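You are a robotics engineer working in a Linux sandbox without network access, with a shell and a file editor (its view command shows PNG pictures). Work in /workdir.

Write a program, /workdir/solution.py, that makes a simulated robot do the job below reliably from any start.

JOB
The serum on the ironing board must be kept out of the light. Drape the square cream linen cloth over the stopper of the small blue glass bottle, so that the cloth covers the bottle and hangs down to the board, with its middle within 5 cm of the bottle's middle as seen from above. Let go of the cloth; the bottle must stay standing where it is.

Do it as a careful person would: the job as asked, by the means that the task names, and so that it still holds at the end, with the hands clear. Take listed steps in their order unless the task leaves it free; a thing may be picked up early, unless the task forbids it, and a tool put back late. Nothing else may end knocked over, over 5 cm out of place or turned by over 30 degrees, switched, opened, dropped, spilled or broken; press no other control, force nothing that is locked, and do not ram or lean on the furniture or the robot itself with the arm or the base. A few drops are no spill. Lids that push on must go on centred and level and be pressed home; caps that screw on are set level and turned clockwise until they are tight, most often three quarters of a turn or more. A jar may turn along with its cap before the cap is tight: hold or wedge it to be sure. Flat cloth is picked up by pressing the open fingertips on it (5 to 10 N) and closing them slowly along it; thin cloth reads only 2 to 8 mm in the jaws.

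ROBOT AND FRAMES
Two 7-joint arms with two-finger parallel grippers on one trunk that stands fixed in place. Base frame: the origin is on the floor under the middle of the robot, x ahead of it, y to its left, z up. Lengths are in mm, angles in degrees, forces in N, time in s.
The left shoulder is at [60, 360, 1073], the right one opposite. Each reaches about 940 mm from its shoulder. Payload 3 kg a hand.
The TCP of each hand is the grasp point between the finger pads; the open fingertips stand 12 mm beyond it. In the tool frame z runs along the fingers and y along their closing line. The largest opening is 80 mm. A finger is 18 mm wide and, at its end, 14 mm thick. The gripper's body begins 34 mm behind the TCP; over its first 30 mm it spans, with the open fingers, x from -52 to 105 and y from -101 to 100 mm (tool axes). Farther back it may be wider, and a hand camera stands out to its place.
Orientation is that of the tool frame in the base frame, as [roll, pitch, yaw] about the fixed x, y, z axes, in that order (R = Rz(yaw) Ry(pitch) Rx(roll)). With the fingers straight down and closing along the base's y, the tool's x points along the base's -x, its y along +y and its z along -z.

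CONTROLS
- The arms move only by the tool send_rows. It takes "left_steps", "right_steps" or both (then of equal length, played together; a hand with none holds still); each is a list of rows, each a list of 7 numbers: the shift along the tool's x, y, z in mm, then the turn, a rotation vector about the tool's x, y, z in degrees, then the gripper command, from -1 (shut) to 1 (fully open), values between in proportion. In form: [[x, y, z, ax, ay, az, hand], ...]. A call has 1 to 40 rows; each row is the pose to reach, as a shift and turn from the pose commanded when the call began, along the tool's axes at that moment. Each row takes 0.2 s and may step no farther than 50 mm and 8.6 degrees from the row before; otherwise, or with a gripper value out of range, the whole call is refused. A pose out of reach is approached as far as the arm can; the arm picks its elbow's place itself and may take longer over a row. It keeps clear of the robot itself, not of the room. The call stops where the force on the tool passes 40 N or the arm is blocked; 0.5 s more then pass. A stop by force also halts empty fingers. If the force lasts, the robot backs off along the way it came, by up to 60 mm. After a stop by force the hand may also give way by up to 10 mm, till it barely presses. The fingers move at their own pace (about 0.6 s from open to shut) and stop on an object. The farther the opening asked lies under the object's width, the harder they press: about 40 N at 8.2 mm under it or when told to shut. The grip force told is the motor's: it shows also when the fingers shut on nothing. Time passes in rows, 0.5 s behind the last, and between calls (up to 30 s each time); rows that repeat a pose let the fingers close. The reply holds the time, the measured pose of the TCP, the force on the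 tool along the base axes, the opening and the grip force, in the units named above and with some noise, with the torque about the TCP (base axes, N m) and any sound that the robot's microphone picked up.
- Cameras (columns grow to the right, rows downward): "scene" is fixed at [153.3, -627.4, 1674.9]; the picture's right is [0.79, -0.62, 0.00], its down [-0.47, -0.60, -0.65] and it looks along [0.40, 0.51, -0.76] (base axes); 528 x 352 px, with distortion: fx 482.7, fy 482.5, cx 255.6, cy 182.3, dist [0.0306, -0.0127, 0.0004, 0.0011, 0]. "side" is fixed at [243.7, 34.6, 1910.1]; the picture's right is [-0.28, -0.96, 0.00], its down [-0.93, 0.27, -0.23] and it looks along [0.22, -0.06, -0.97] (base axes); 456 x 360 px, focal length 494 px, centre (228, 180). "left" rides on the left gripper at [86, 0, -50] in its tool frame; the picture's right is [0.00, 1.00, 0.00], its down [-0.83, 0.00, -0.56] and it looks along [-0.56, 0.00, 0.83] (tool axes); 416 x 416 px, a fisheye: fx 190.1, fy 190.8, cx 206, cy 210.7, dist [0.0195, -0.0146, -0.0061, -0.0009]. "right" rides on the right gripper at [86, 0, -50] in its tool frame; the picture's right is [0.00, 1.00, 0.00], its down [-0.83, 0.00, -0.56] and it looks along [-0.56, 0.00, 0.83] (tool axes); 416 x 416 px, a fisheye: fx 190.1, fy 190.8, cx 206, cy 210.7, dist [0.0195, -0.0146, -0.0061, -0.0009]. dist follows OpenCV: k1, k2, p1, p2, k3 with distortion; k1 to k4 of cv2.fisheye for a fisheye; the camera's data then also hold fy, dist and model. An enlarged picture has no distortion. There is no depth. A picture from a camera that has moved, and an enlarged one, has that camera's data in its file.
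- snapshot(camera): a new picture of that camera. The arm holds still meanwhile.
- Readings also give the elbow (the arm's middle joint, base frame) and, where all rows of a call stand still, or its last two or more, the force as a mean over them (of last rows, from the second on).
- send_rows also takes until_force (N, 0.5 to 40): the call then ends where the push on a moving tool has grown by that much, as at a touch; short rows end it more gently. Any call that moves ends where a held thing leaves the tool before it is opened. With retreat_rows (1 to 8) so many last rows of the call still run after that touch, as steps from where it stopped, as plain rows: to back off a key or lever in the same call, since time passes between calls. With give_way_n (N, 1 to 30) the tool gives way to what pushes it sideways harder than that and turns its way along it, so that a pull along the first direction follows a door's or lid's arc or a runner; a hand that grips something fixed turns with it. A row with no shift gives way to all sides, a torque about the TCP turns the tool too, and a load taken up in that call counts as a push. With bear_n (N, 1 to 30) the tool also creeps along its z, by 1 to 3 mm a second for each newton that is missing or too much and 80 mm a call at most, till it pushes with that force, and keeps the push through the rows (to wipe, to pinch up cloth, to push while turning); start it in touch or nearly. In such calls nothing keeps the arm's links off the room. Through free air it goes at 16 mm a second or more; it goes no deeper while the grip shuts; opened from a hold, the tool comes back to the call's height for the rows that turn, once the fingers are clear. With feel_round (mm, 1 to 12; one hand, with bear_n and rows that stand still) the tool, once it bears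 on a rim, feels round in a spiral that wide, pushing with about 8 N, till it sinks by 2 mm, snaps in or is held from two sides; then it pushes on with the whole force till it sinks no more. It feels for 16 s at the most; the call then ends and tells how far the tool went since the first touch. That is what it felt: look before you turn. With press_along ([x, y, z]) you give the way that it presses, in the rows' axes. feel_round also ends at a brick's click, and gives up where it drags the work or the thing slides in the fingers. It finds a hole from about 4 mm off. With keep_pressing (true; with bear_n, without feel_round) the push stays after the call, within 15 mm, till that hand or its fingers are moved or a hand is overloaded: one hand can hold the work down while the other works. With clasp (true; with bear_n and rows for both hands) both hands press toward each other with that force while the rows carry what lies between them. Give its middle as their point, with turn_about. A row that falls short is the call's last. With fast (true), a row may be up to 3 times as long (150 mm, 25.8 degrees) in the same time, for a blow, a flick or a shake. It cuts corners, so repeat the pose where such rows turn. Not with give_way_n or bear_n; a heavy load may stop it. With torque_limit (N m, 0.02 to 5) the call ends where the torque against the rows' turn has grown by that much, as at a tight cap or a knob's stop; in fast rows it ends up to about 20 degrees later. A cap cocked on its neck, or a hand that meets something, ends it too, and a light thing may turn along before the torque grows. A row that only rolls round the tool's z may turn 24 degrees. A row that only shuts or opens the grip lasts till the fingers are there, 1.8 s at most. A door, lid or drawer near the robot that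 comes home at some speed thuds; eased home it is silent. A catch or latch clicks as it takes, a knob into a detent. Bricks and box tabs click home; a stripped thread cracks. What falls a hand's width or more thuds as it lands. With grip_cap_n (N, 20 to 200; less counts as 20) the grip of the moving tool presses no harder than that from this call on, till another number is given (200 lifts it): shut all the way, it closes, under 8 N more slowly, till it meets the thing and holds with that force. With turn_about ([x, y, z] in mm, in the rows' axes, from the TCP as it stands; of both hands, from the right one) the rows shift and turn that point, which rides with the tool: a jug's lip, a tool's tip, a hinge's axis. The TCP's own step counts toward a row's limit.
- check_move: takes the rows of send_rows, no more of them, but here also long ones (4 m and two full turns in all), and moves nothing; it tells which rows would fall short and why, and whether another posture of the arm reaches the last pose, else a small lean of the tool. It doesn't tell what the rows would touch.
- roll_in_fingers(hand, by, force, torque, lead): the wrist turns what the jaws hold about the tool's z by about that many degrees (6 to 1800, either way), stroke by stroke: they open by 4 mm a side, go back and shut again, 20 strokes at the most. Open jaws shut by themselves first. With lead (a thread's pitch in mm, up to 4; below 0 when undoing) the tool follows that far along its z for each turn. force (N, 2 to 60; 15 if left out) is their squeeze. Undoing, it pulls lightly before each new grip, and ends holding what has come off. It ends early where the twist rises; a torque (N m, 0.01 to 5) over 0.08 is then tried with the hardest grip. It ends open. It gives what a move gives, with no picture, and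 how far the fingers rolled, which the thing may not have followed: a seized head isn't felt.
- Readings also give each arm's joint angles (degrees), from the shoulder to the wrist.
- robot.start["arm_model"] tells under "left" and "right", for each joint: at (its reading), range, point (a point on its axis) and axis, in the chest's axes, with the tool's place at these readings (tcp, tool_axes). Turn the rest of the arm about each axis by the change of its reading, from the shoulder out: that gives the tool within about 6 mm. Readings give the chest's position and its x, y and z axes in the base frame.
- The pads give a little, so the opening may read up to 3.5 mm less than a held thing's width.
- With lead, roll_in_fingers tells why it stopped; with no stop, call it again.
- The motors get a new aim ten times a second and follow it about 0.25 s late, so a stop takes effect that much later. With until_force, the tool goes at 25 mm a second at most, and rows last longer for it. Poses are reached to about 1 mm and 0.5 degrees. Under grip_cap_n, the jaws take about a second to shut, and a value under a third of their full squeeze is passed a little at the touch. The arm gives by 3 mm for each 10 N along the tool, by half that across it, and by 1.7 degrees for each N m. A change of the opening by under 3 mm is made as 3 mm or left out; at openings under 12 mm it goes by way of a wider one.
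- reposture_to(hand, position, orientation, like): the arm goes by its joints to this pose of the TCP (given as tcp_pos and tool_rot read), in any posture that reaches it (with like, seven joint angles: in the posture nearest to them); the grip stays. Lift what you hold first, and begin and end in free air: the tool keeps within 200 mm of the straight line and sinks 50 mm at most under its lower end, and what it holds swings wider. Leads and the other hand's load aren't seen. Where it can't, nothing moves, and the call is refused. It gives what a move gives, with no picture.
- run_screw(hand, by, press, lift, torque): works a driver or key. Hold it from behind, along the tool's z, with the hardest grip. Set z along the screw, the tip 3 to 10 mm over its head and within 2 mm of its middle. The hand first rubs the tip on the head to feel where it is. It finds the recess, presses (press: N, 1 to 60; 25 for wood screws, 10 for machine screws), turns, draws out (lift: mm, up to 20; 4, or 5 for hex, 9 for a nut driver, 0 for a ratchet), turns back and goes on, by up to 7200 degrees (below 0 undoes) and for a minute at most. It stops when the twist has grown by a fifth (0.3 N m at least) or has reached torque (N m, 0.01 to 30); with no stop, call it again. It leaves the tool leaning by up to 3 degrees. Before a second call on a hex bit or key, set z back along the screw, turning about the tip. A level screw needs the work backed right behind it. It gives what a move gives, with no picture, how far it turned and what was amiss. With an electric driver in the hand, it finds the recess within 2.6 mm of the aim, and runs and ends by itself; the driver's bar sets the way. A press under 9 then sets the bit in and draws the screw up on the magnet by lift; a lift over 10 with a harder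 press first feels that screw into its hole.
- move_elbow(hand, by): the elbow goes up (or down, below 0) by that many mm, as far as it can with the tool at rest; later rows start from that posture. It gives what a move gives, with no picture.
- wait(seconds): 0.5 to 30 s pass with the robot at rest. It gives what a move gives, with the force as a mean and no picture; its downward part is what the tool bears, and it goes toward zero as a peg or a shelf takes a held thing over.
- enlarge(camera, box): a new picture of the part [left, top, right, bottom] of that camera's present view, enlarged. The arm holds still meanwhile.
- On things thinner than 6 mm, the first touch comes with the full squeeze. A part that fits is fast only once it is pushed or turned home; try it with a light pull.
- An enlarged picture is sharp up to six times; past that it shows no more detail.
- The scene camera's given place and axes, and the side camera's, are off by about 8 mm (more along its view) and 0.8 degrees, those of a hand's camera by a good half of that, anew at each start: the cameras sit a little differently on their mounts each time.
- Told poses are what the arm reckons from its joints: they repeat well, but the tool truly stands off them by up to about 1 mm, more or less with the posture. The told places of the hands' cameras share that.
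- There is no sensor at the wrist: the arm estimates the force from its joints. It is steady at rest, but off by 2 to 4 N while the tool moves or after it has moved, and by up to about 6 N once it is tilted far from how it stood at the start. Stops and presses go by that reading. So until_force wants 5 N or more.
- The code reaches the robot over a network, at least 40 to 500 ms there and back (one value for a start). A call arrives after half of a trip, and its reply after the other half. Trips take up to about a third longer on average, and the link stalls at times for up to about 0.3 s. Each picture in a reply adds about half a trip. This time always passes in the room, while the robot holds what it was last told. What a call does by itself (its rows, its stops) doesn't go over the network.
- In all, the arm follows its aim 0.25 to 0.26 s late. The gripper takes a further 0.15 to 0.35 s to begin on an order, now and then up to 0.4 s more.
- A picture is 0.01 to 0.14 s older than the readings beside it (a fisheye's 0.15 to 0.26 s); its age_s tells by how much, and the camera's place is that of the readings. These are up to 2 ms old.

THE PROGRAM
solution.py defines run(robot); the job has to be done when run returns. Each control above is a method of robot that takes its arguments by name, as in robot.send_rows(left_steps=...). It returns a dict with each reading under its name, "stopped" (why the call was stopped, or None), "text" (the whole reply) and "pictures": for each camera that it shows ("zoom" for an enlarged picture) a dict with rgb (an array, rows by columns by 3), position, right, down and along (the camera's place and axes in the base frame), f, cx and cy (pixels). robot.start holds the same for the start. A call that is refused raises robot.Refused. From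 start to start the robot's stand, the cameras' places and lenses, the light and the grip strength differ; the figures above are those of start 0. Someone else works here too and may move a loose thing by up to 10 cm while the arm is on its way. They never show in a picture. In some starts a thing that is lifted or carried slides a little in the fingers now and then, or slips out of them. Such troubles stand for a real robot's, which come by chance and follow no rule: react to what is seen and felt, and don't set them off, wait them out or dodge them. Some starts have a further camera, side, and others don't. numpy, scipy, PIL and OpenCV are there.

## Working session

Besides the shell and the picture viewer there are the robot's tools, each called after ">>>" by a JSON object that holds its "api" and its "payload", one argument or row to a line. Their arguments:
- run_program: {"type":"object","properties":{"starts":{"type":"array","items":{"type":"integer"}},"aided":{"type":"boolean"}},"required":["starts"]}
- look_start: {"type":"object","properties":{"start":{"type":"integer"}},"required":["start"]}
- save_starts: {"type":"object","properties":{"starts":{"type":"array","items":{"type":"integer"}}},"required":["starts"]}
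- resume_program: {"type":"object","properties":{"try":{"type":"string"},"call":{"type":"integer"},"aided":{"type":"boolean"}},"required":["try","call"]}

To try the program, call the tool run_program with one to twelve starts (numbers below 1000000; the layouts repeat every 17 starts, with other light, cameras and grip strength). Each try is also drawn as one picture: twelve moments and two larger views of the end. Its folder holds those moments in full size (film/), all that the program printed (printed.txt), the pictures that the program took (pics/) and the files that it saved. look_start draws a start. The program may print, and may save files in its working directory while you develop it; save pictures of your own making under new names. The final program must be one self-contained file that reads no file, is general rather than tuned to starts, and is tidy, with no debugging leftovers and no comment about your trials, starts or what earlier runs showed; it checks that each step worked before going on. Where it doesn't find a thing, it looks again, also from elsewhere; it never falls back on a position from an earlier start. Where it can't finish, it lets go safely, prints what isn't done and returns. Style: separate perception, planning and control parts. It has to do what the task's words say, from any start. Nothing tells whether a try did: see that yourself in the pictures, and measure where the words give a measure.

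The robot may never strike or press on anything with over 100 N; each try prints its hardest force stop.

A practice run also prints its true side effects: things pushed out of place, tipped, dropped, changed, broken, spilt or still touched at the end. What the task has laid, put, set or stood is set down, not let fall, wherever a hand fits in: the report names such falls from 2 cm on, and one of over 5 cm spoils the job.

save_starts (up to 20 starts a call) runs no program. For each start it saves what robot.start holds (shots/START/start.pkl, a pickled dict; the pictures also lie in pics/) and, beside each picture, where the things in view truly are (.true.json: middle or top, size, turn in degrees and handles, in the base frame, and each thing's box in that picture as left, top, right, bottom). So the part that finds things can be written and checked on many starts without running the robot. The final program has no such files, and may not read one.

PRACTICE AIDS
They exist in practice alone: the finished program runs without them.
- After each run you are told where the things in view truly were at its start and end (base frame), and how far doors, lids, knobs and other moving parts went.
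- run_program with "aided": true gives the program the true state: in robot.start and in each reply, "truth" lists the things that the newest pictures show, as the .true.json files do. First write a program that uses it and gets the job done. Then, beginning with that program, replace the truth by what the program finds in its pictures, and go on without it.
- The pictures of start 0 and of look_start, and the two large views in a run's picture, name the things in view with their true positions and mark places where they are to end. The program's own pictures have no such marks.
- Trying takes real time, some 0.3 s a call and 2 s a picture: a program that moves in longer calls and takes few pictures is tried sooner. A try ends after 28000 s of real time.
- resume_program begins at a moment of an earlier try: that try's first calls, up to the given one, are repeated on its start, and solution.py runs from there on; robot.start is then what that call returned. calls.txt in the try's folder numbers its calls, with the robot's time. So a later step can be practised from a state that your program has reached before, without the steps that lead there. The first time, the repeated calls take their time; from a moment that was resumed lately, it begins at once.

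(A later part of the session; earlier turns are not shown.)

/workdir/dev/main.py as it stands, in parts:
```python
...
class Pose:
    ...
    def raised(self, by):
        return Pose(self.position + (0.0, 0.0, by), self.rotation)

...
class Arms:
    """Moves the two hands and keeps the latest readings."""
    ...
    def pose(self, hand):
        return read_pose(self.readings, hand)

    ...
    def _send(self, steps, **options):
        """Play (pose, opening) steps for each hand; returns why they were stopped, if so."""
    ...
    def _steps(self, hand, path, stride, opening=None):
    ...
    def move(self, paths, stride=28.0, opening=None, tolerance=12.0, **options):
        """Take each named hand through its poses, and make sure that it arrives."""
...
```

>>> {"api": "run_program", "payload": {
  "starts": [220,221,222,223,224,225,226,227,228,229,230,231],
  "aided": true
}}

```text
start 220: the program ran to its end; ended at 76 s after 47 calls; force stops 0; side effects: none; picture: runs/021_start220/film.png
truly, at the start (base frame, mm): linen guest cloth middle [580.0, -137.0, 880.0], its own corners [[720.0, -277.0, 880.0], [720.0, 3.0, 880.0], [440.0, 3.0, 880.0], [440.0, -277.0, 880.0]], 100% lying open; ironing board top top [580.0, -137.0, 879.0], turned -90.0 degrees; serum cap middle [540.0, 100.0, 938.0], turned 90.0 degrees; serum bottle middle [540.0, 100.0, 901.0], turned 90.0 degrees; iron heat dial middle [565.0, 309.0, 939.0], turned to 0.0 degrees (shut 0.0, open 270.0); deodorant cap middle [610.0, -430.0, 969.0], turned 90.0 degrees; iron middle [580.0, 309.0, 936.0], turned -180.0 degrees; deodorant stick middle [610.0, -430.0, 919.0], turned 90.0 degrees; ironing board middle [580.0, -249.0, 439.0], turned -90.0 degrees
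truly, at the end (base frame, mm): linen guest cloth middle [538.0, 106.0, 907.0], its own corners [[666.0, 0.0, 880.0], [529.0, 183.0, 880.0], [487.0, 227.0, 880.0], [455.0, -30.0, 880.0]], 59% lying open; ironing board top top [580.0, -137.0, 879.0], turned -90.0 degrees; serum cap middle [540.0, 100.0, 938.0], turned 90.0 degrees; iron heat dial middle [565.0, 309.0, 939.0], turned to 0.0 degrees (shut 0.0, open 270.0); serum bottle middle [540.0, 100.0, 901.0], turned 90.0 degrees; iron middle [580.0, 309.0, 936.0], turned -180.0 degrees; ironing board middle [580.0, -249.0, 439.0], turned -90.0 degrees; deodorant cap middle [610.0, -430.0, 969.0], turned 90.0 degrees; deodorant stick middle [610.0, -430.0, 919.0], turned 90.0 degrees
truly, parts that move: iron heat dial turns from 0 (shut) to 270 (open) degrees: 0 at the start, 0 to 0 on the way, 0 at the end

start 221: the program ran to its end; ended at 66 s after 47 calls; force stops 0; side effects: none; picture: runs/021_start221/film.png
truly, at the start (base frame, mm): linen guest cloth middle [530.0, -87.0, 880.0], its own corners [[670.0, -227.0, 880.0], [670.0, 53.0, 880.0], [390.0, 53.0, 880.0], [390.0, -227.0, 880.0]], 100% lying open; ironing board top top [530.0, -87.0, 879.0], turned -90.0 degrees; iron heat dial middle [515.0, 359.0, 939.0], turned to 0.0 degrees (shut 0.0, open 270.0); iron middle [530.0, 359.0, 936.0], turned -180.0 degrees; serum cap middle [490.0, 150.0, 938.0], turned 90.0 degrees; serum bottle middle [490.0, 150.0, 901.0], turned 90.0 degrees; deodorant cap middle [560.0, -380.0, 969.0], turned 90.0 degrees; deodorant stick middle [560.0, -380.0, 919.0], turned 90.0 degrees; ironing board middle [530.0, -199.0, 439.0], turned -90.0 degrees; iron plug middle [937.0,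 359.0, 920.0], turned -90.0 degrees; blouse on a hanger middle [560.0, -66.0, 1545.0], turned 91.0 degrees; t-shirt on a hanger middle [623.0, -57.0, 1496.0], turned 89.0 degrees
truly, at the end (base frame, mm): linen guest cloth middle [489.0, 156.0, 906.0], its own corners [[615.0, 45.0, 881.0], [500.0, 259.0, 884.0], [416.0, 259.0, 880.0], [415.0, 12.0, 880.0]], 60% lying open; ironing board top top [530.0, -87.0, 879.0], turned -90.0 degrees; serum cap middle [490.0, 150.0, 938.0], turned 90.0 degrees; iron heat dial middle [515.0, 359.0, 939.0], turned to 0.0 degrees (shut 0.0, open 270.0); serum bottle middle [490.0, 150.0, 901.0], turned 90.0 degrees; iron middle [530.0, 359.0, 936.0], turned -180.0 degrees; ironing board middle [530.0, -199.0, 439.0], turned -90.0 degrees; deodorant cap middle [560.0, -380.0, 969.0], turned 90.0 degrees; deodorant stick middle [560.0, -380.0, 919.0], turned 90.0 degrees
truly, parts that move: iron heat dial turns from 0 (shut) to 270 (open) degrees: 0 at the start, 0 to 0 on the way, 0 at the end

start 222: the program ran to its end; ended at 81 s after 59 calls; force stops 1, the hardest at 48 N; side effects: none; picture: runs/021_start222/film.png
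truly, at the start (base frame, mm): linen guest cloth middle [530.0, -137.0, 880.0], its own corners [[670.0, -277.0, 880.0], [670.0, 3.0, 880.0], [390.0, 3.0, 880.0], [390.0, -277.0, 880.0]], 100% lying open; ironing board top top [530.0, -137.0, 879.0], turned -90.0 degrees; iron heat dial middle [515.0, 309.0, 939.0], turned to 0.0 degrees (shut 0.0, open 270.0); iron middle [530.0, 309.0, 936.0], turned -180.0 degrees; deodorant cap middle [560.0, -430.0, 969.0], turned 90.0 degrees; serum cap middle [490.0, 100.0, 938.0], turned 90.0 degrees; serum bottle middle [490.0, 100.0, 901.0], turned 90.0 degrees; deodorant stick middle [560.0, -430.0, 919.0], turned 90.0 degrees; ironing board middle [530.0, -249.0, 439.0], turned -90.0 degrees; iron plug middle [937.0, 309.0, 920.0], turned -90.0 degrees; blouse on a hanger middle [560.0, -116.0, 1545.0], turned 91.0 degrees; t-shirt on a hanger middle [623.0, -107.0, 1496.0], turned 89.0 degrees
truly, at the end (base frame, mm): linen guest cloth middle [492.0, 105.0, 906.0], its own corners [[626.0, 1.0, 880.0], [490.0, 212.0, 882.0], [426.0, 212.0, 880.0], [413.0, -32.0, 880.0]], 60% lying open; ironing board top top [530.0, -137.0, 879.0], turned -90.0 degrees; serum cap middle [490.0, 100.0, 938.0], turned 90.0 degrees; iron heat dial middle [515.0, 309.0, 939.0], turned to 0.0 degrees (shut 0.0, open 270.0); serum bottle middle [490.0, 100.0, 901.0], turned 90.0 degrees; iron middle [530.0, 309.0, 936.0], turned -180.0 degrees; ironing board middle [530.0, -249.0, 439.0], turned -90.0 degrees; deodorant cap middle [560.0, -430.0, 969.0], turned 90.0 degrees; deodorant stick middle [560.0, -430.0, 919.0], turned 90.0 degrees
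truly, parts that move: iron heat dial turns from 0 (shut) to 270 (open) degrees: 0 at the start, 0 to 0 on the way, 0 at the end

start 223: the program ran to its end; ended at 66 s after 48 calls; force stops 0; side effects: none; picture: runs/021_start223/film.png
truly, at the start (base frame, mm): linen guest cloth middle [580.0, -138.0, 880.0], its own corners [[720.0, -277.0, 880.0], [720.0, 2.0, 880.0], [440.0, 3.0, 880.0], [440.0, -277.0, 880.0]], 100% lying open; ironing board top top [580.0, -137.0, 879.0], turned -90.0 degrees; iron heat dial middle [565.0, 309.0, 939.0], turned to 0.0 degrees (shut 0.0, open 270.0); deodorant cap middle [610.0, -430.0, 969.0], turned 90.0 degrees; serum cap middle [540.0, 100.0, 938.0], turned 90.0 degrees; deodorant stick middle [610.0, -430.0, 919.0], turned 90.0 degrees; iron middle [580.0, 309.0, 936.0], turned -180.0 degrees; serum bottle middle [540.0, 100.0, 901.0], turned 90.0 degrees; ironing board middle [580.0, -250.0, 439.0], turned -90.0 degrees; iron plug middle [988.0, 309.0, 920.0], turned -90.0 degrees
truly, at the end (base frame, mm): linen guest cloth middle [543.0, 103.0, 905.0], its own corners [[669.0, -9.0, 880.0], [556.0, 219.0, 883.0], [490.0, 218.0, 880.0], [450.0, -28.0, 880.0]], 62% lying open; ironing board top top [580.0, -137.0, 879.0], turned -90.0 degrees; serum cap middle [540.0, 100.0, 938.0], turned 90.0 degrees; iron heat dial middle [565.0, 309.0, 939.0], turned to 0.0 degrees (shut 0.0, open 270.0); serum bottle middle [540.0, 100.0, 901.0], turned 90.0 degrees; iron middle [580.0, 309.0, 936.0], turned -180.0 degrees; ironing board middle [580.0, -250.0, 439.0], turned -90.0 degrees; deodorant cap middle [610.0, -430.0, 969.0], turned 90.0 degrees; deodorant stick middle [610.0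, -430.0, 919.0], turned 90.0 degrees
truly, parts that move: iron heat dial turns from 0 (shut) to 270 (open) degrees: 0 at the start, 0 to 0 on the way, 0 at the end

start 224: the program ran to its end; ended at 73 s after 47 calls; force stops 0; side effects: none; picture: runs/021_start224/film.png
truly, at the start (base frame, mm): linen guest cloth middle [530.0, -88.0, 880.0], its own corners [[670.0, -227.0, 880.0], [670.0, 52.0, 880.0], [390.0, 53.0, 880.0], [390.0, -227.0, 880.0]], 100% lying open; ironing board top top [530.0, -87.0, 879.0], turned -90.0 degrees; iron heat dial middle [515.0, 359.0, 939.0], turned to 0.0 degrees (shut 0.0, open 270.0); iron middle [530.0, 359.0, 936.0], turned -180.0 degrees; serum cap middle [490.0, 150.0, 938.0], turned 90.0 degrees; serum bottle middle [490.0, 150.0, 901.0], turned 90.0 degrees; deodorant cap middle [560.0, -380.0, 969.0], turned 90.0 degrees; deodorant stick middle [560.0, -380.0, 919.0], turned 90.0 degrees; ironing board middle [530.0, -200.0, 439.0], turned -90.0 degrees; iron plug middle [938.0, 359.0, 920.0], turned -90.0 degrees; t-shirt on a hanger middle [623.0, -57.0, 1496.0], turned 89.0 degrees; blouse on a hanger middle [560.0, -66.0, 1545.0], turned 91.0 degrees; shirt on a hanger middle [771.0, -51.0, 1465.0], turned 88.0 degrees; blouse on a hanger middle [665.0, -66.0, 1545.0], turned 88.0 degrees
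truly, at the end (base frame, mm): linen guest cloth middle [488.0, 151.0, 903.0], its own corners [[599.0, 39.0, 880.0], [523.0, 278.0, 889.0], [370.0, 182.0, 880.0], [406.0, 15.0, 880.0]], 60% lying open; ironing board top top [530.0, -88.0, 879.0], turned -90.0 degrees; serum cap middle [490.0, 150.0, 938.0], turned 90.0 degrees; serum bottle middle [490.0, 150.0, 901.0], turned 90.0 degrees; iron heat dial middle [515.0, 359.0, 939.0], turned to 0.0 degrees (shut 0.0, open 270.0); iron middle [530.0, 359.0, 936.0], turned -180.0 degrees; ironing board middle [530.0, -200.0, 439.0], turned -90.0 degrees; deodorant cap middle [560.0, -380.0, 969.0], turned 90.0 degrees; deodorant stick middle [560.0, -380.0, 919.0], turned 90.0 degrees
truly, parts that move: iron heat dial turns from 0 (shut) to 270 (open) degrees: 0 at the start, 0 to 0 on the way, 0 at the end

start 225: the program ran to its end; ended at 85 s after 47 calls; force stops 0; side effects: none; picture: runs/021_start225/film.png
truly, at the start (base frame, mm): linen guest cloth middle [530.0, -137.0, 880.0], its own corners [[670.0, -277.0, 880.0], [670.0, 3.0, 880.0], [390.0, 3.0, 880.0], [390.0, -277.0, 880.0]], 100% lying open; ironing board top top [530.0, -137.0, 879.0], turned -90.0 degrees; iron heat dial middle [515.0, 309.0, 939.0], turned to 0.0 degrees (shut 0.0, open 270.0); serum cap middle [490.0, 100.0, 938.0], turned 90.0 degrees; iron middle [530.0, 309.0, 936.0], turned -180.0 degrees; serum bottle middle [490.0, 100.0, 901.0], turned 90.0 degrees; deodorant cap middle [560.0, -430.0, 969.0], turned 90.0 degrees; ironing board middle [530.0, -249.0, 439.0], turned -90.0 degrees; deodorant stick middle [560.0, -430.0, 919.0], turned 90.0 degrees
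truly, at the end (base frame, mm): linen guest cloth middle [490.0, 106.0, 907.0], its own corners [[632.0, 13.0, 880.0], [482.0, 195.0, 881.0], [389.0, 181.0, 880.0], [420.0, -40.0, 880.0]], 60% lying open; ironing board top top [530.0, -137.0, 879.0], turned -90.0 degrees; serum cap middle [490.0, 100.0, 938.0], turned 90.0 degrees; iron heat dial middle [515.0, 309.0, 939.0], turned to 0.0 degrees (shut 0.0, open 270.0); serum bottle middle [490.0, 100.0, 901.0], turned 90.0 degrees; iron middle [530.0, 309.0, 936.0], turned -180.0 degrees; ironing board middle [530.0, -249.0, 439.0], turned -90.0 degrees; deodorant cap middle [560.0, -430.0, 969.0], turned 90.0 degrees; deodorant stick middle [560.0, -430.0, 919.0], turned 90.0 degrees
truly, parts that move: iron heat dial turns from 0 (shut) to 270 (open) degrees: 0 at the start, 0 to 0 on the way, 0 at the end

start 226: the program ran to its end; ended at 73 s after 48 calls; force stops 0; side effects: none; picture: runs/021_start226/film.png
truly, at the start (base frame, mm): linen guest cloth middle [580.0, -137.0, 880.0], its own corners [[720.0, -277.0, 880.0], [720.0, 3.0, 880.0], [440.0, 3.0, 880.0], [440.0, -277.0, 880.0]], 100% lying open; ironing board top top [580.0, -137.0, 879.0], turned -90.0 degrees; iron heat dial middle [565.0, 309.0, 939.0], turned to 0.0 degrees (shut 0.0, open 270.0); serum cap middle [540.0, 100.0, 938.0], turned 90.0 degrees; iron middle [580.0, 309.0, 936.0], turned -180.0 degrees; serum bottle middle [540.0, 100.0, 901.0], turned 90.0 degrees; deodorant cap middle [610.0, -430.0, 969.0], turned 90.0 degrees; ironing board middle [580.0, -249.0, 439.0], turned -90.0 degrees; deodorant stick middle [610.0, -430.0, 919.0], turned 90.0 degrees
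truly, at the end (base frame, mm): linen guest cloth middle [540.0, 103.0, 907.0], its own corners [[675.0, 8.0, 880.0], [544.0, 209.0, 883.0], [417.0, 145.0, 880.0], [480.0, -40.0, 880.0]], 60% lying open; ironing board top top [580.0, -137.0, 879.0], turned -90.0 degrees; serum cap middle [540.0, 100.0, 938.0], turned 90.0 degrees; iron heat dial middle [565.0, 309.0, 939.0], turned to 0.0 degrees (shut 0.0, open 270.0); serum bottle middle [540.0, 100.0, 901.0], turned 90.0 degrees; iron middle [580.0, 309.0, 936.0], turned -180.0 degrees; ironing board middle [580.0, -249.0, 439.0], turned -90.0 degrees; deodorant cap middle [610.0, -430.0, 969.0], turned 90.0 degrees; deodorant stick middle [610.0, -430.0, 919.0], turned 90.0 degrees
truly, parts that move: iron heat dial turns from 0 (shut) to 270 (open) degrees: 0 at the start, 0 to 0 on the way, 0 at the end

start 227: the program ran to its end; ended at 63 s after 47 calls; force stops 0; side effects: none; picture: runs/021_start227/film.png
truly, at the start (base frame, mm): linen guest cloth middle [530.0, -88.0, 880.0], its own corners [[670.0, -227.0, 880.0], [670.0, 52.0, 880.0], [390.0, 53.0, 880.0], [390.0, -227.0, 880.0]], 100% lying open; ironing board top top [530.0, -87.0, 879.0], turned -90.0 degrees; serum cap middle [490.0, 150.0, 938.0], turned 90.0 degrees; iron heat dial middle [515.0, 359.0, 939.0], turned to 0.0 degrees (shut 0.0, open 270.0); serum bottle middle [490.0, 150.0, 901.0], turned 90.0 degrees; deodorant cap middle [560.0, -380.0, 969.0], turned 90.0 degrees; iron middle [530.0, 359.0, 936.0], turned -180.0 degrees; deodorant stick middle [560.0, -380.0, 919.0], turned 90.0 degrees; ironing board middle [530.0, -200.0, 439.0], turned -90.0 degrees
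truly, at the end (base frame, mm): linen guest cloth middle [485.0, 149.0, 905.0], its own corners [[590.0, 36.0, 880.0], [519.0, 180.0, 880.0], [412.0, 253.0, 880.0], [406.0, 13.0, 880.0]], 59% lying open; ironing board top top [530.0, -87.0, 879.0], turned -90.0 degrees; serum cap middle [490.0, 150.0, 938.0], turned 90.0 degrees; serum bottle middle [490.0, 150.0, 901.0], turned 90.0 degrees; iron heat dial middle [515.0, 359.0, 939.0], turned to 0.0 degrees (shut 0.0, open 270.0); iron middle [530.0, 359.0, 936.0], turned -180.0 degrees; ironing board middle [530.0, -200.0, 439.0], turned -90.0 degrees; deodorant cap middle [560.0, -380.0, 969.0], turned 90.0 degrees; deodorant stick middle [560.0, -380.0, 919.0], turned 90.0 degrees
truly, parts that move: iron heat dial turns from 0 (shut) to 270 (open) degrees: 0 at the start, 0 to 0 on the way, 0 at the end

start 228: the program ran to its end; ended at 73 s after 47 calls; force stops 0; side effects: none; picture: runs/021_start228/film.png
truly, at the start (base frame, mm): linen guest cloth middle [530.0, -138.0, 880.0], its own corners [[670.0, -277.0, 880.0], [670.0, 2.0, 880.0], [390.0, 3.0, 880.0], [390.0, -277.0, 880.0]], 100% lying open; ironing board top top [530.0, -137.0, 879.0], turned -90.0 degrees; serum cap middle [490.0, 100.0, 938.0], turned 90.0 degrees; deodorant cap middle [560.0, -430.0, 969.0], turned 90.0 degrees; serum bottle middle [490.0, 100.0, 901.0], turned 90.0 degrees; iron heat dial middle [515.0, 309.0, 939.0], turned to 0.0 degrees (shut 0.0, open 270.0); deodorant stick middle [560.0, -430.0, 919.0], turned 90.0 degrees; iron middle [530.0, 309.0, 936.0], turned -180.0 degrees; ironing board middle [530.0, -250.0, 439.0], turned -90.0 degrees
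truly, at the end (base frame, mm): linen guest cloth middle [488.0, 100.0, 906.0], its own corners [[603.0, -15.0, 880.0], [529.0, 244.0, 882.0], [364.0, 126.0, 880.0], [420.0, -37.0, 880.0]], 59% lying open; ironing board top top [530.0, -137.0, 879.0], turned -90.0 degrees; serum cap middle [490.0, 100.0, 938.0], turned 90.0 degrees; serum bottle middle [490.0, 100.0, 901.0], turned 90.0 degrees; iron heat dial middle [515.0, 309.0, 939.0], turned to 0.0 degrees (shut 0.0, open 270.0); iron middle [530.0, 309.0, 936.0], turned -180.0 degrees; ironing board middle [530.0, -250.0, 439.0], turned -90.0 degrees; deodorant cap middle [560.0, -430.0, 969.0], turned 90.0 degrees; deodorant stick middle [560.0, -430.0, 919.0], turned 90.0 degrees
truly, parts that move: iron heat dial turns from 0 (shut) to 270 (open) degrees: 0 at the start, 0 to 0 on the way, 0 at the end

start 229: the program ran to its end; ended at 66 s after 48 calls; force stops 0; side effects: none; picture: runs/021_start229/film.png
truly, at the start (base frame, mm): linen guest cloth middle [580.0, -138.0, 880.0], its own corners [[720.0, -277.0, 880.0], [720.0, 2.0, 880.0], [440.0, 3.0, 880.0], [440.0, -277.0, 880.0]], 100% lying open; ironing board top top [580.0, -137.0, 879.0], turned -90.0 degrees; deodorant cap middle [610.0, -430.0, 969.0], turned 90.0 degrees; iron heat dial middle [565.0, 309.0, 939.0], turned to 0.0 degrees (shut 0.0, open 270.0); deodorant stick middle [610.0, -430.0, 919.0], turned 90.0 degrees; iron middle [580.0, 309.0, 936.0], turned -180.0 degrees; serum cap middle [540.0, 100.0, 938.0], turned 90.0 degrees; ironing board middle [580.0, -250.0, 439.0], turned -90.0 degrees; serum bottle middle [540.0, 100.0, 901.0], turned 90.0 degrees; iron plug middle [988.0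, 309.0, 920.0], turned -90.0 degrees
truly, at the end (base frame, mm): linen guest cloth middle [538.0, 103.0, 905.0], its own corners [[658.0, -5.0, 880.0], [582.0, 187.0, 880.0], [424.0, 143.0, 880.0], [473.0, -38.0, 880.0]], 60% lying open; ironing board top top [580.0, -137.0, 879.0], turned -90.0 degrees; serum cap middle [540.0, 100.0, 938.0], turned 90.0 degrees; serum bottle middle [540.0, 100.0, 901.0], turned 90.0 degrees; iron heat dial middle [565.0, 309.0, 939.0], turned to 0.0 degrees (shut 0.0, open 270.0); iron middle [580.0, 309.0, 936.0], turned -180.0 degrees; ironing board middle [580.0, -250.0, 439.0], turned -90.0 degrees; deodorant cap middle [610.0, -430.0, 969.0], turned 90.0 degrees; deodorant stick middle [610.0, -430.0, 919.0], turned 90.0 degrees
truly, parts that move: iron heat dial turns from 0 (shut) to 270 (open) degrees: 0 at the start, 0 to 0 on the way, 0 at the end

start 230: the program ran to its end; ended at 79 s after 48 calls; force stops 0; side effects: none; picture: runs/021_start230/film.png
truly, at the start (base frame, mm): linen guest cloth middle [530.0, -87.0, 880.0], its own corners [[670.0, -227.0, 880.0], [670.0, 53.0, 880.0], [390.0, 53.0, 880.0], [390.0, -227.0, 880.0]], 100% lying open; ironing board top top [530.0, -87.0, 879.0], turned -90.0 degrees; iron heat dial middle [515.0, 359.0, 939.0], turned to 0.0 degrees (shut 0.0, open 270.0); serum cap middle [490.0, 150.0, 938.0], turned 90.0 degrees; iron middle [530.0, 359.0, 936.0], turned -180.0 degrees; serum bottle middle [490.0, 150.0, 901.0], turned 90.0 degrees; deodorant cap middle [560.0, -380.0, 969.0], turned 90.0 degrees; deodorant stick middle [560.0, -380.0, 919.0], turned 90.0 degrees; ironing board middle [530.0, -199.0, 439.0], turned -90.0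 degrees
truly, at the end (base frame, mm): linen guest cloth middle [490.0, 156.0, 907.0], its own corners [[617.0, 47.0, 880.0], [499.0, 253.0, 881.0], [394.0, 248.0, 880.0], [429.0, 15.0, 880.0]], 60% lying open; ironing board top top [530.0, -87.0, 879.0], turned -90.0 degrees; serum cap middle [490.0, 150.0, 938.0], turned 90.0 degrees; iron heat dial middle [515.0, 359.0, 939.0], turned to 0.0 degrees (shut 0.0, open 270.0); serum bottle middle [490.0, 150.0, 901.0], turned 90.0 degrees; iron middle [530.0, 359.0, 936.0], turned -180.0 degrees; ironing board middle [530.0, -199.0, 439.0], turned -90.0 degrees; deodorant cap middle [560.0, -380.0, 969.0], turned 90.0 degrees; deodorant stick middle [560.0, -380.0, 919.0], turned 90.0 degrees
truly, parts that move: iron heat dial turns from 0 (shut) to 270 (open) degrees: 0 at the start, 0 to 0 on the way, 0 at the end

start 231: the program ran to its end; ended at 67 s after 47 calls; force stops 0; side effects: none; picture: runs/021_start231/film.png
truly, at the start (base frame, mm): linen guest cloth middle [530.0, -137.0, 880.0], its own corners [[670.0, -277.0, 880.0], [670.0, 3.0, 880.0], [390.0, 3.0, 880.0], [390.0, -277.0, 880.0]], 100% lying open; ironing board top top [530.0, -137.0, 879.0], turned -90.0 degrees; iron heat dial middle [515.0, 309.0, 939.0], turned to 0.0 degrees (shut 0.0, open 270.0); serum cap middle [490.0, 100.0, 938.0], turned 90.0 degrees; iron middle [530.0, 309.0, 936.0], turned -180.0 degrees; deodorant cap middle [560.0, -430.0, 969.0], turned 90.0 degrees; serum bottle middle [490.0, 100.0, 901.0], turned 90.0 degrees; deodorant stick middle [560.0, -430.0, 919.0], turned 90.0 degrees; ironing board middle [530.0, -249.0, 439.0], turned -90.0 degrees
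truly, at the end (base frame, mm): linen guest cloth middle [488.0, 110.0, 904.0], its own corners [[618.0, 6.0, 880.0], [507.0, 242.0, 886.0], [370.0, 150.0, 880.0], [435.0, -33.0, 880.0]], 61% lying open; ironing board top top [530.0, -137.0, 879.0], turned -90.0 degrees; serum cap middle [490.0, 100.0, 938.0], turned 90.0 degrees; iron heat dial middle [515.0, 309.0, 939.0], turned to 0.0 degrees (shut 0.0, open 270.0); serum bottle middle [490.0, 100.0, 901.0], turned 90.0 degrees; iron middle [530.0, 309.0, 936.0], turned -180.0 degrees; ironing board middle [530.0, -249.0, 439.0], turned -90.0 degrees; deodorant cap middle [560.0, -430.0, 969.0], turned 90.0 degrees; deodorant stick middle [560.0, -430.0, 919.0], turned 90.0 degrees
truly, parts that move: iron heat dial turns from 0 (shut) to 270 (open) degrees: 0 at the start, 0 to 0 on the way, 0 at the end
```

```bash
cd /workdir && python3 dev/res.py 021; for s in 222 223 226; do cut -c1-170 runs/021_start$s/force.txt; echo; done
```

```text
220 []
   #17 R z0 a1.00  open {'o': 64,'length': 292} h[39,-134] d(-143 s160) d(-44 s155) d(0 s154) be[1,4] laid z65 CHK pk60.0 s[] m[-2,1] TRUE[-2,6] top77 op0.59 w213 tr[20,-115] <Done t70> blue[0,0]
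221 []
   #17 R z1 a1.00  open {'o': 64,'length': 274} h[33,-141] d(-146 s120) d(-83 s122) d(-33 s121) be[-2,0] laid z64 CHK pk62.0 s[] m[-5,12] TRUE[-1,6] top75 op0.60 w202 tr[25,-122] <Done t61> blue[0,0]
222 []
   #17 R z1 a1.00  open {'o': 64,'length': 276} h[37,-141] note {'msg': 'stopped in row 2 (left hand): the force on the tool passed its limit at 48 N (the readings are from after the stop); the commanded pose is now the measured one'} <TA: the cloth slipped out of the fingers. t33>
   #29 R z1 a1.00  open {'o': 64,'length': 277} h[36,-139] d(-144 s144) d(-60 s142) d(-12 s143) be[-1,0] laid z65 CHK pk64.0 s[] m[2,2] TRUE[2,5] top76 op0.60 w215 tr[30,-116] <Done t76> blue[0,0]
223 []
   #18 R z2 a1.00  open {'o': 64,'length': 277} h[37,-139] d(-145 s141) d(-63 s137) d(-17 s135) be[0,3] laid z65 CHK pk68.0 s[] m[2,2] TRUE[3,3] top75 op0.62 w219 tr[20,-118] <Done t61> blue[0,0]
224 []
   #17 R z1 a1.00  open {'o': 64,'length': 271} h[33,-144] d(-146 s137) d(-67 s129) d(-25 s131) be[-3,-2] laid z65 CHK pk62.0 s[] m[0,5] TRUE[-2,1] top77 op0.60 w194 tr[12,-123] <Done t68> blue[0,0]
225 []
   #17 R z1 a1.00  open {'o': 64,'length': 276} h[38,-141] d(-146 s146) d(-58 s142) d(-12 s141) be[2,1] laid z65 CHK pk74.0 s[] m[-7,8] TRUE[0,6] top75 op0.60 w218 tr[36,-114] <Done t79> blue[0,0]
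226 []
   #18 R z0 a1.00  open {'o': 64,'length': 282} h[34,-141] d(-147 s139) d(-64 s137) d(-17 s135) be[-3,0] laid z66 CHK pk70.0 s[] m[0,0] TRUE[0,3] top75 op0.60 w200 tr[38,-116] <Done t68> blue[0,0]
227 []
   #17 R z1 a1.00  open {'o': 64,'length': 274} h[32,-148] d(-145 s129) d(-75 s136) d(-19 s136) be[-3,-7] laid z65 CHK pk70.0 s[] m[-11,0] TRUE[-5,-1] top76 op0.59 w185 tr[8,-126] <Done t59> blue[0,0]
228 []
   #17 R z1 a1.00  open {'o': 64,'length': 276} h[36,-146] d(-148 s133) d(-70 s135) d(-19 s135) be[-2,-3] laid z65 CHK pk82.0 s[] m[1,0] TRUE[-2,0] top77 op0.59 w184 tr[22,-126] <Done t67> blue[0,0]
229 []
   #18 R z1 a1.00  open {'o': 64,'length': 272} h[37,-146] d(-147 s128) d(-75 s132) d(-23 s130) be[0,-4] laid z64 CHK pk76.0 s[] m[-5,2] TRUE[-2,3] top75 op0.60 w187 tr[26,-122] <Done t61> blue[0,0]
230 []
   #18 R z1 a1.01  open {'o': 64,'length': 282} h[34,-141] d(-145 s146) d(-58 s144) d(-11 s143) be[-2,0] laid z65 CHK pk74.0 s[] m[-1,4] TRUE[0,6] top75 op0.60 w190 tr[33,-119] <Done t73> blue[0,0]
231 []
   #17 R z1 a0.99  open {'o': 64,'length': 276} h[36,-141] d(-150 s130) d(-74 s137) d(-17 s136) be[-2,4] laid z65 CHK pk72.0 s[] m[-5,13] TRUE[-2,10] top76 op0.61 w187 tr[36,-114] <Done t62> blue[0,0]
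11 right z=894.5 F=[-1.6, -1.4, 2.0] stopped=stopped in row 20 (right hand): the force on the tool changed by as much as was asked; the commanded pose now lies on the row
12 right z=894.6 F=[-0.9, -1.0, 1.2] stopped=stopped in row 4 (right hand): the force on the tool changed by as much as was asked; the commanded pose now lies on the row'
22 left z=894.3 F=[-0.8, 0.4, 3.3] stopped=stopped in row 9 (left hand): the force on the tool changed by as much as was asked; the commanded pose now lies on the row's l
23 left z=894.4 F=[-0.5, -0.5, 2.3] stopped=stopped in row 5 (left hand): the force on the tool changed by as much as was asked; the commanded pose now lies on the row's 
24 left z=894.7 F=[-0.6, 0.4, 3.1] stopped=stopped in row 2 (left hand): the force on the tool passed its limit at 48 N (the readings are from after the stop); the comman
34 left z=894.6 F=[-0.5, -0.3, 2.6] stopped=stopped in row 9 (left hand): the force on the tool changed by as much as was asked; the commanded pose now lies on the row's 
35 left z=894.8 F=[-1.1, -1.1, 1.9] stopped=stopped in row 3 (left hand): the force on the tool changed by as much as was asked; the commanded pose now lies on the row's 
36 left z=894.5 F=[-0.6, -1.5, 5.9] stopped=None ['bear_n']
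47 left z=946.3 F=[-1.1, 0.1, 1.6] stopped=None ['until_force']

11 right z=894.8 F=[-0.7, 2.3, 2.2] stopped=stopped in row 21 (right hand): the force on the tool changed by as much as was asked; the commanded pose now lies on the row'
12 right z=895.1 F=[-0.5, 0.8, 2.3] stopped=stopped in row 4 (right hand): the force on the tool changed by as much as was asked; the commanded pose now lies on the row's
23 left z=894.7 F=[-0.2, 0.1, 1.0] stopped=stopped in row 10 (left hand): the force on the tool changed by as much as was asked; the commanded pose now lies on the row's 
24 left z=894.8 F=[-0.8, 1.0, 1.1] stopped=stopped in row 5 (left hand): the force on the tool changed by as much as was asked; the commanded pose now lies on the row's l
25 left z=894.6 F=[-0.4, 1.4, 9.0] stopped=None ['bear_n']
36 left z=946.8 F=[0.8, -0.6, 1.1] stopped=None ['until_force']

11 right z=894.1 F=[2.2, 0.5, 0.3] stopped=stopped in row 18 (right hand): the force on the tool changed by as much as was asked; the commanded pose now lies on the row's
12 right z=893.8 F=[2.2, 0.6, -0.8] stopped=stopped in row 4 (right hand): the force on the tool changed by as much as was asked; the commanded pose now lies on the row's
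23 left z=894.5 F=[0.0, -0.2, -0.5] stopped=stopped in row 10 (left hand): the force on the tool changed by as much as was asked; the commanded pose now lies on the row's
24 left z=894.1 F=[-0.3, -1.4, -1.3] stopped=stopped in row 5 (left hand): the force on the tool changed by as much as was asked; the commanded pose now lies on the row's
25 left z=894.2 F=[1.3, 1.2, 7.6] stopped=None ['bear_n']
36 left z=946.2 F=[-0.7, -1.9, -0.4] stopped=None ['until_force']
```

```bash
cd /workdir && cp dev/main.py solution.py && cat >> solution.py <<'EOF'

def run(robot):
    a = Arms(robot); a.opening['left'] = 64.0
    base = a.pose('left')
    def z(): return round(a.pose('left').position[2], 1)
    def short(s): return '-' if not s else ('L' + s.split(' at ')[1][:2] if 'limit' in s else 'U')
    s = a._send({'left': [(base, 64.0)] * 4}, bear_n=7.0); print('same', s, a.readings['left_ft_force'], z())
    for name, dy in (('cloth', 0.0), ('cloth2', -25.0), ('board', 82.0)):
        p = Pose(base.position + (20.0 if dy > 0 else 0, dy, 0), base.rotation)
        a.move({'left': [a.pose('left').raised(15), p.raised(15)]})
        out = []
        for i in range(12):
            a.move({'left': [p.raised(8)]})
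            s1 = a._send({'left': a._steps('left', [p.raised(-8)], 2.5)}, until_force=6.0)
            try: s2 = a._send({'left': [(a.pose('left'), 64.0)] * 5}, bear_n=7.0, until_force=(12.0, 18.0, 26.0)[i % 3])
            except robot.Refused as e: print(e); return
            out.append(f"{short(s1)}/{short(s2)}:{a.readings['left_ft_force'][2]}")
        print(name, z(), ' '.join(out))
    a.move({'left': [a.pose('left').raised(50)]})
EOF
```

```text
(no output)
```

>>> {"api": "resume_program", "payload": {
  "try": "021_start222",
  "call": 23,
  "aided": true
}}

```text
start 222: the program ran to its end; ended at 177 s after 113 calls; force stops 2, the hardest at 48 N; side effects: none; picture: runs/022_start222/film.png
truly, at the start (base frame, mm): linen guest cloth middle [530.0, -137.0, 880.0], its own corners [[670.0, -277.0, 880.0], [670.0, 3.0, 880.0], [390.0, 3.0, 880.0], [390.0, -277.0, 880.0]], 100% lying open; ironing board top top [530.0, -137.0, 879.0], turned -90.0 degrees; iron heat dial middle [515.0, 309.0, 939.0], turned to 0.0 degrees (shut 0.0, open 270.0); iron middle [530.0, 309.0, 936.0], turned -180.0 degrees; deodorant cap middle [560.0, -430.0, 969.0], turned 90.0 degrees; serum cap middle [490.0, 100.0, 938.0], turned 90.0 degrees; serum bottle middle [490.0, 100.0, 901.0], turned 90.0 degrees; deodorant stick middle [560.0, -430.0, 919.0], turned 90.0 degrees; ironing board middle [530.0, -249.0, 439.0], turned -90.0 degrees; iron plug middle [937.0, 309.0, 920.0], turned -90.0 degrees; blouse on a hanger middle [560.0, -116.0, 1545.0], turned 91.0 degrees; t-shirt on a hanger middle [623.0, -107.0, 1496.0], turned 89.0 degrees
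truly, at the end (base frame, mm): linen guest cloth middle [532.0, -136.0, 880.0], its own corners [[670.0, -277.0, 880.0], [673.0, 3.0, 880.0], [395.0, 7.0, 880.0], [390.0, -273.0, 880.0]], 100% lying open; ironing board top top [530.0, -137.0, 879.0], turned -90.0 degrees; serum cap middle [490.0, 100.0, 938.0], turned 90.0 degrees; serum bottle middle [490.0, 100.0, 901.0], turned 90.0 degrees; deodorant cap middle [560.0, -430.0, 969.0], turned 90.0 degrees; iron heat dial middle [515.0, 309.0, 939.0], turned to 0.0 degrees (shut 0.0, open 270.0); iron middle [530.0, 309.0, 936.0], turned -180.0 degrees; deodorant stick middle [560.0, -430.0, 919.0], turned 90.0 degrees; ironing board middle [530.0, -249.0, 439.0], turned -90.0 degrees
truly, parts that move: iron heat dial turns from 0 (shut) to 270 (open) degrees: 0 at the start, 0 to 0 on the way, 0 at the end
same stopped in row 2 (left hand): the force on the tool passed its limit at 48 N (the readings are from after the stop); the commanded pose is now the measured one [-0.6, 0.4, 3.1] 894.6
cloth 894.4 U/-:6.4 U/-:7.3 U/-:9.2 U/-:6.9 U/-:7.7 U/-:7.0 U/-:6.7 U/-:7.4 U/-:6.3 U/U:2.5 U/-:6.4 U/-:6.4
cloth2 894.4 U/-:7.6 U/-:6.5 U/-:6.3 U/-:7.0 U/-:6.6 U/-:5.4 U/-:6.0 U/-:5.3 U/-:6.9 U/L40:1.6 U/-:7.0 U/-:8.3
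board 894.2 U/-:6.8 U/-:6.5 U/-:8.0 U/-:7.0 U/-:6.6 U/-:6.9 U/-:6.7 U/-:6.1 U/-:6.6 U/-:6.7 U/-:6.3 U/-:6.5
```

```bash
cd /workdir && cp dev/main.py solution.py && cat >> solution.py <<'EOF'

def run(robot):
    a = Arms(robot); a.opening['left'] = 64.0
    base = a.pose('left'); rng = np.random.default_rng(1)
    def short(s): return '-' if not s else ('L' + s.split(' at ')[1].split()[0] if 'limit' in s else 'U')
    a.move({'left': [base.raised(15)]})
    for gap, bear in ((2.5, 7.0), (8.0, 7.0), (2.5, 5.0)):
        out = []
        for i in range(50):
            p = Pose(base.position + (rng.uniform(-60, 20), rng.uniform(-40, 0), 0), base.rotation)
            a.move({'left': [a.pose('left').raised(10), p.raised(10), p.raised(gap)]}, stride=20.0)
            s2 = a._send({'left': [(a.pose('left'), 64.0)] * 8}, bear_n=bear, until_force=25.0)
            out.append(short(s2) if s2 else f"{a.readings['left_ft_force'][2]:.0f}")
        print(gap, bear, ' '.join(out))
    a.move({'left': [a.pose('left').raised(50)]})
EOF
```

```text
(no output)
```

>>> {"api": "resume_program", "payload": {
  "try": "021_start222",
  "call": 23,
  "aided": true
}}

```text
start 222: the program crashed; ended at 468 s after 246 calls; force stops 2, the hardest at 74 N; side effects: none; picture: runs/023_start222/film.png
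truly, at the start (base frame, mm): linen guest cloth middle [530.0, -137.0, 880.0], its own corners [[670.0, -277.0, 880.0], [670.0, 3.0, 880.0], [390.0, 3.0, 880.0], [390.0, -277.0, 880.0]], 100% lying open; ironing board top top [530.0, -137.0, 879.0], turned -90.0 degrees; iron heat dial middle [515.0, 309.0, 939.0], turned to 0.0 degrees (shut 0.0, open 270.0); iron middle [530.0, 309.0, 936.0], turned -180.0 degrees; deodorant cap middle [560.0, -430.0, 969.0], turned 90.0 degrees; serum cap middle [490.0, 100.0, 938.0], turned 90.0 degrees; serum bottle middle [490.0, 100.0, 901.0], turned 90.0 degrees; deodorant stick middle [560.0, -430.0, 919.0], turned 90.0 degrees; ironing board middle [530.0, -249.0, 439.0], turned -90.0 degrees; iron plug middle [937.0, 309.0, 920.0], turned -90.0 degrees; blouse on a hanger middle [560.0, -116.0, 1545.0], turned 91.0 degrees; t-shirt on a hanger middle [623.0, -107.0, 1496.0], turned 89.0 degrees
truly, at the end (base frame, mm): linen guest cloth middle [533.0, -137.0, 880.0], its own corners [[671.0, -279.0, 880.0], [675.0, 1.0, 880.0], [395.0, 5.0, 880.0], [391.0, -274.0, 880.0]], 100% lying open; ironing board top top [530.0, -137.0, 879.0], turned -90.0 degrees; serum bottle middle [490.0, 100.0, 901.0], turned 90.0 degrees; serum cap middle [490.0, 100.0, 938.0], turned 90.0 degrees; ironing board middle [530.0, -249.0, 439.0], turned -90.0 degrees; deodorant cap middle [560.0, -430.0, 969.0], turned 90.0 degrees; deodorant stick middle [560.0, -430.0, 919.0], turned 90.0 degrees; iron middle [530.0, 309.0, 936.0], turned -180.0 degrees; iron heat dial middle [515.0, 309.0, 939.0], turned to 0.0 degrees (shut 0.0, open 270.0)
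truly, parts that move: iron heat dial turns from 0 (shut) to 270 (open) degrees: 0 at the start, 0 to 0 on the way, 0 at the end
2.5 7.0 8 7 7 8 8 6 7 8 8 9 7 6 7 8 7 7 7 6 6 7 7 7 8 6 6 7 6 7 7 7 7 8 7 7 7 6 5 8 7 7 6 7 7 7 8 7 7 7 7 7
8.0 7.0 6 6 8 7 6 6 7 7 6 6 6 6 7 7 5 6 6 6 6 9 6 8 6 5 7 7 6 6 5 6 6 6 7 6 7 8 7 6 8 6 8 7 7 6 8 6 6 8 6 6
Traceback (most recent call last):
  File "solution.py", line 969, in run
    a.move({'left': [a.pose('left').raised(10), p.raised(10), p.raised(gap)]}, stride=20.0)
    ~~~~~~^^^^^^^^^^^^^^^^^^^^^^^^^^^^^^^^^^^^^^^^^^^^^^^^^^^^^^^^^^^^^^^^^^^^^^^^^^^^^^^^^
  File "solution.py", line 666, in move
    raise Trouble(stopped)
<run_path>.Trouble: stopped in row 2 (left hand): the force on the tool passed its limit at 70 N (the readings are from after the stop); the commanded pose is now the measured one
```

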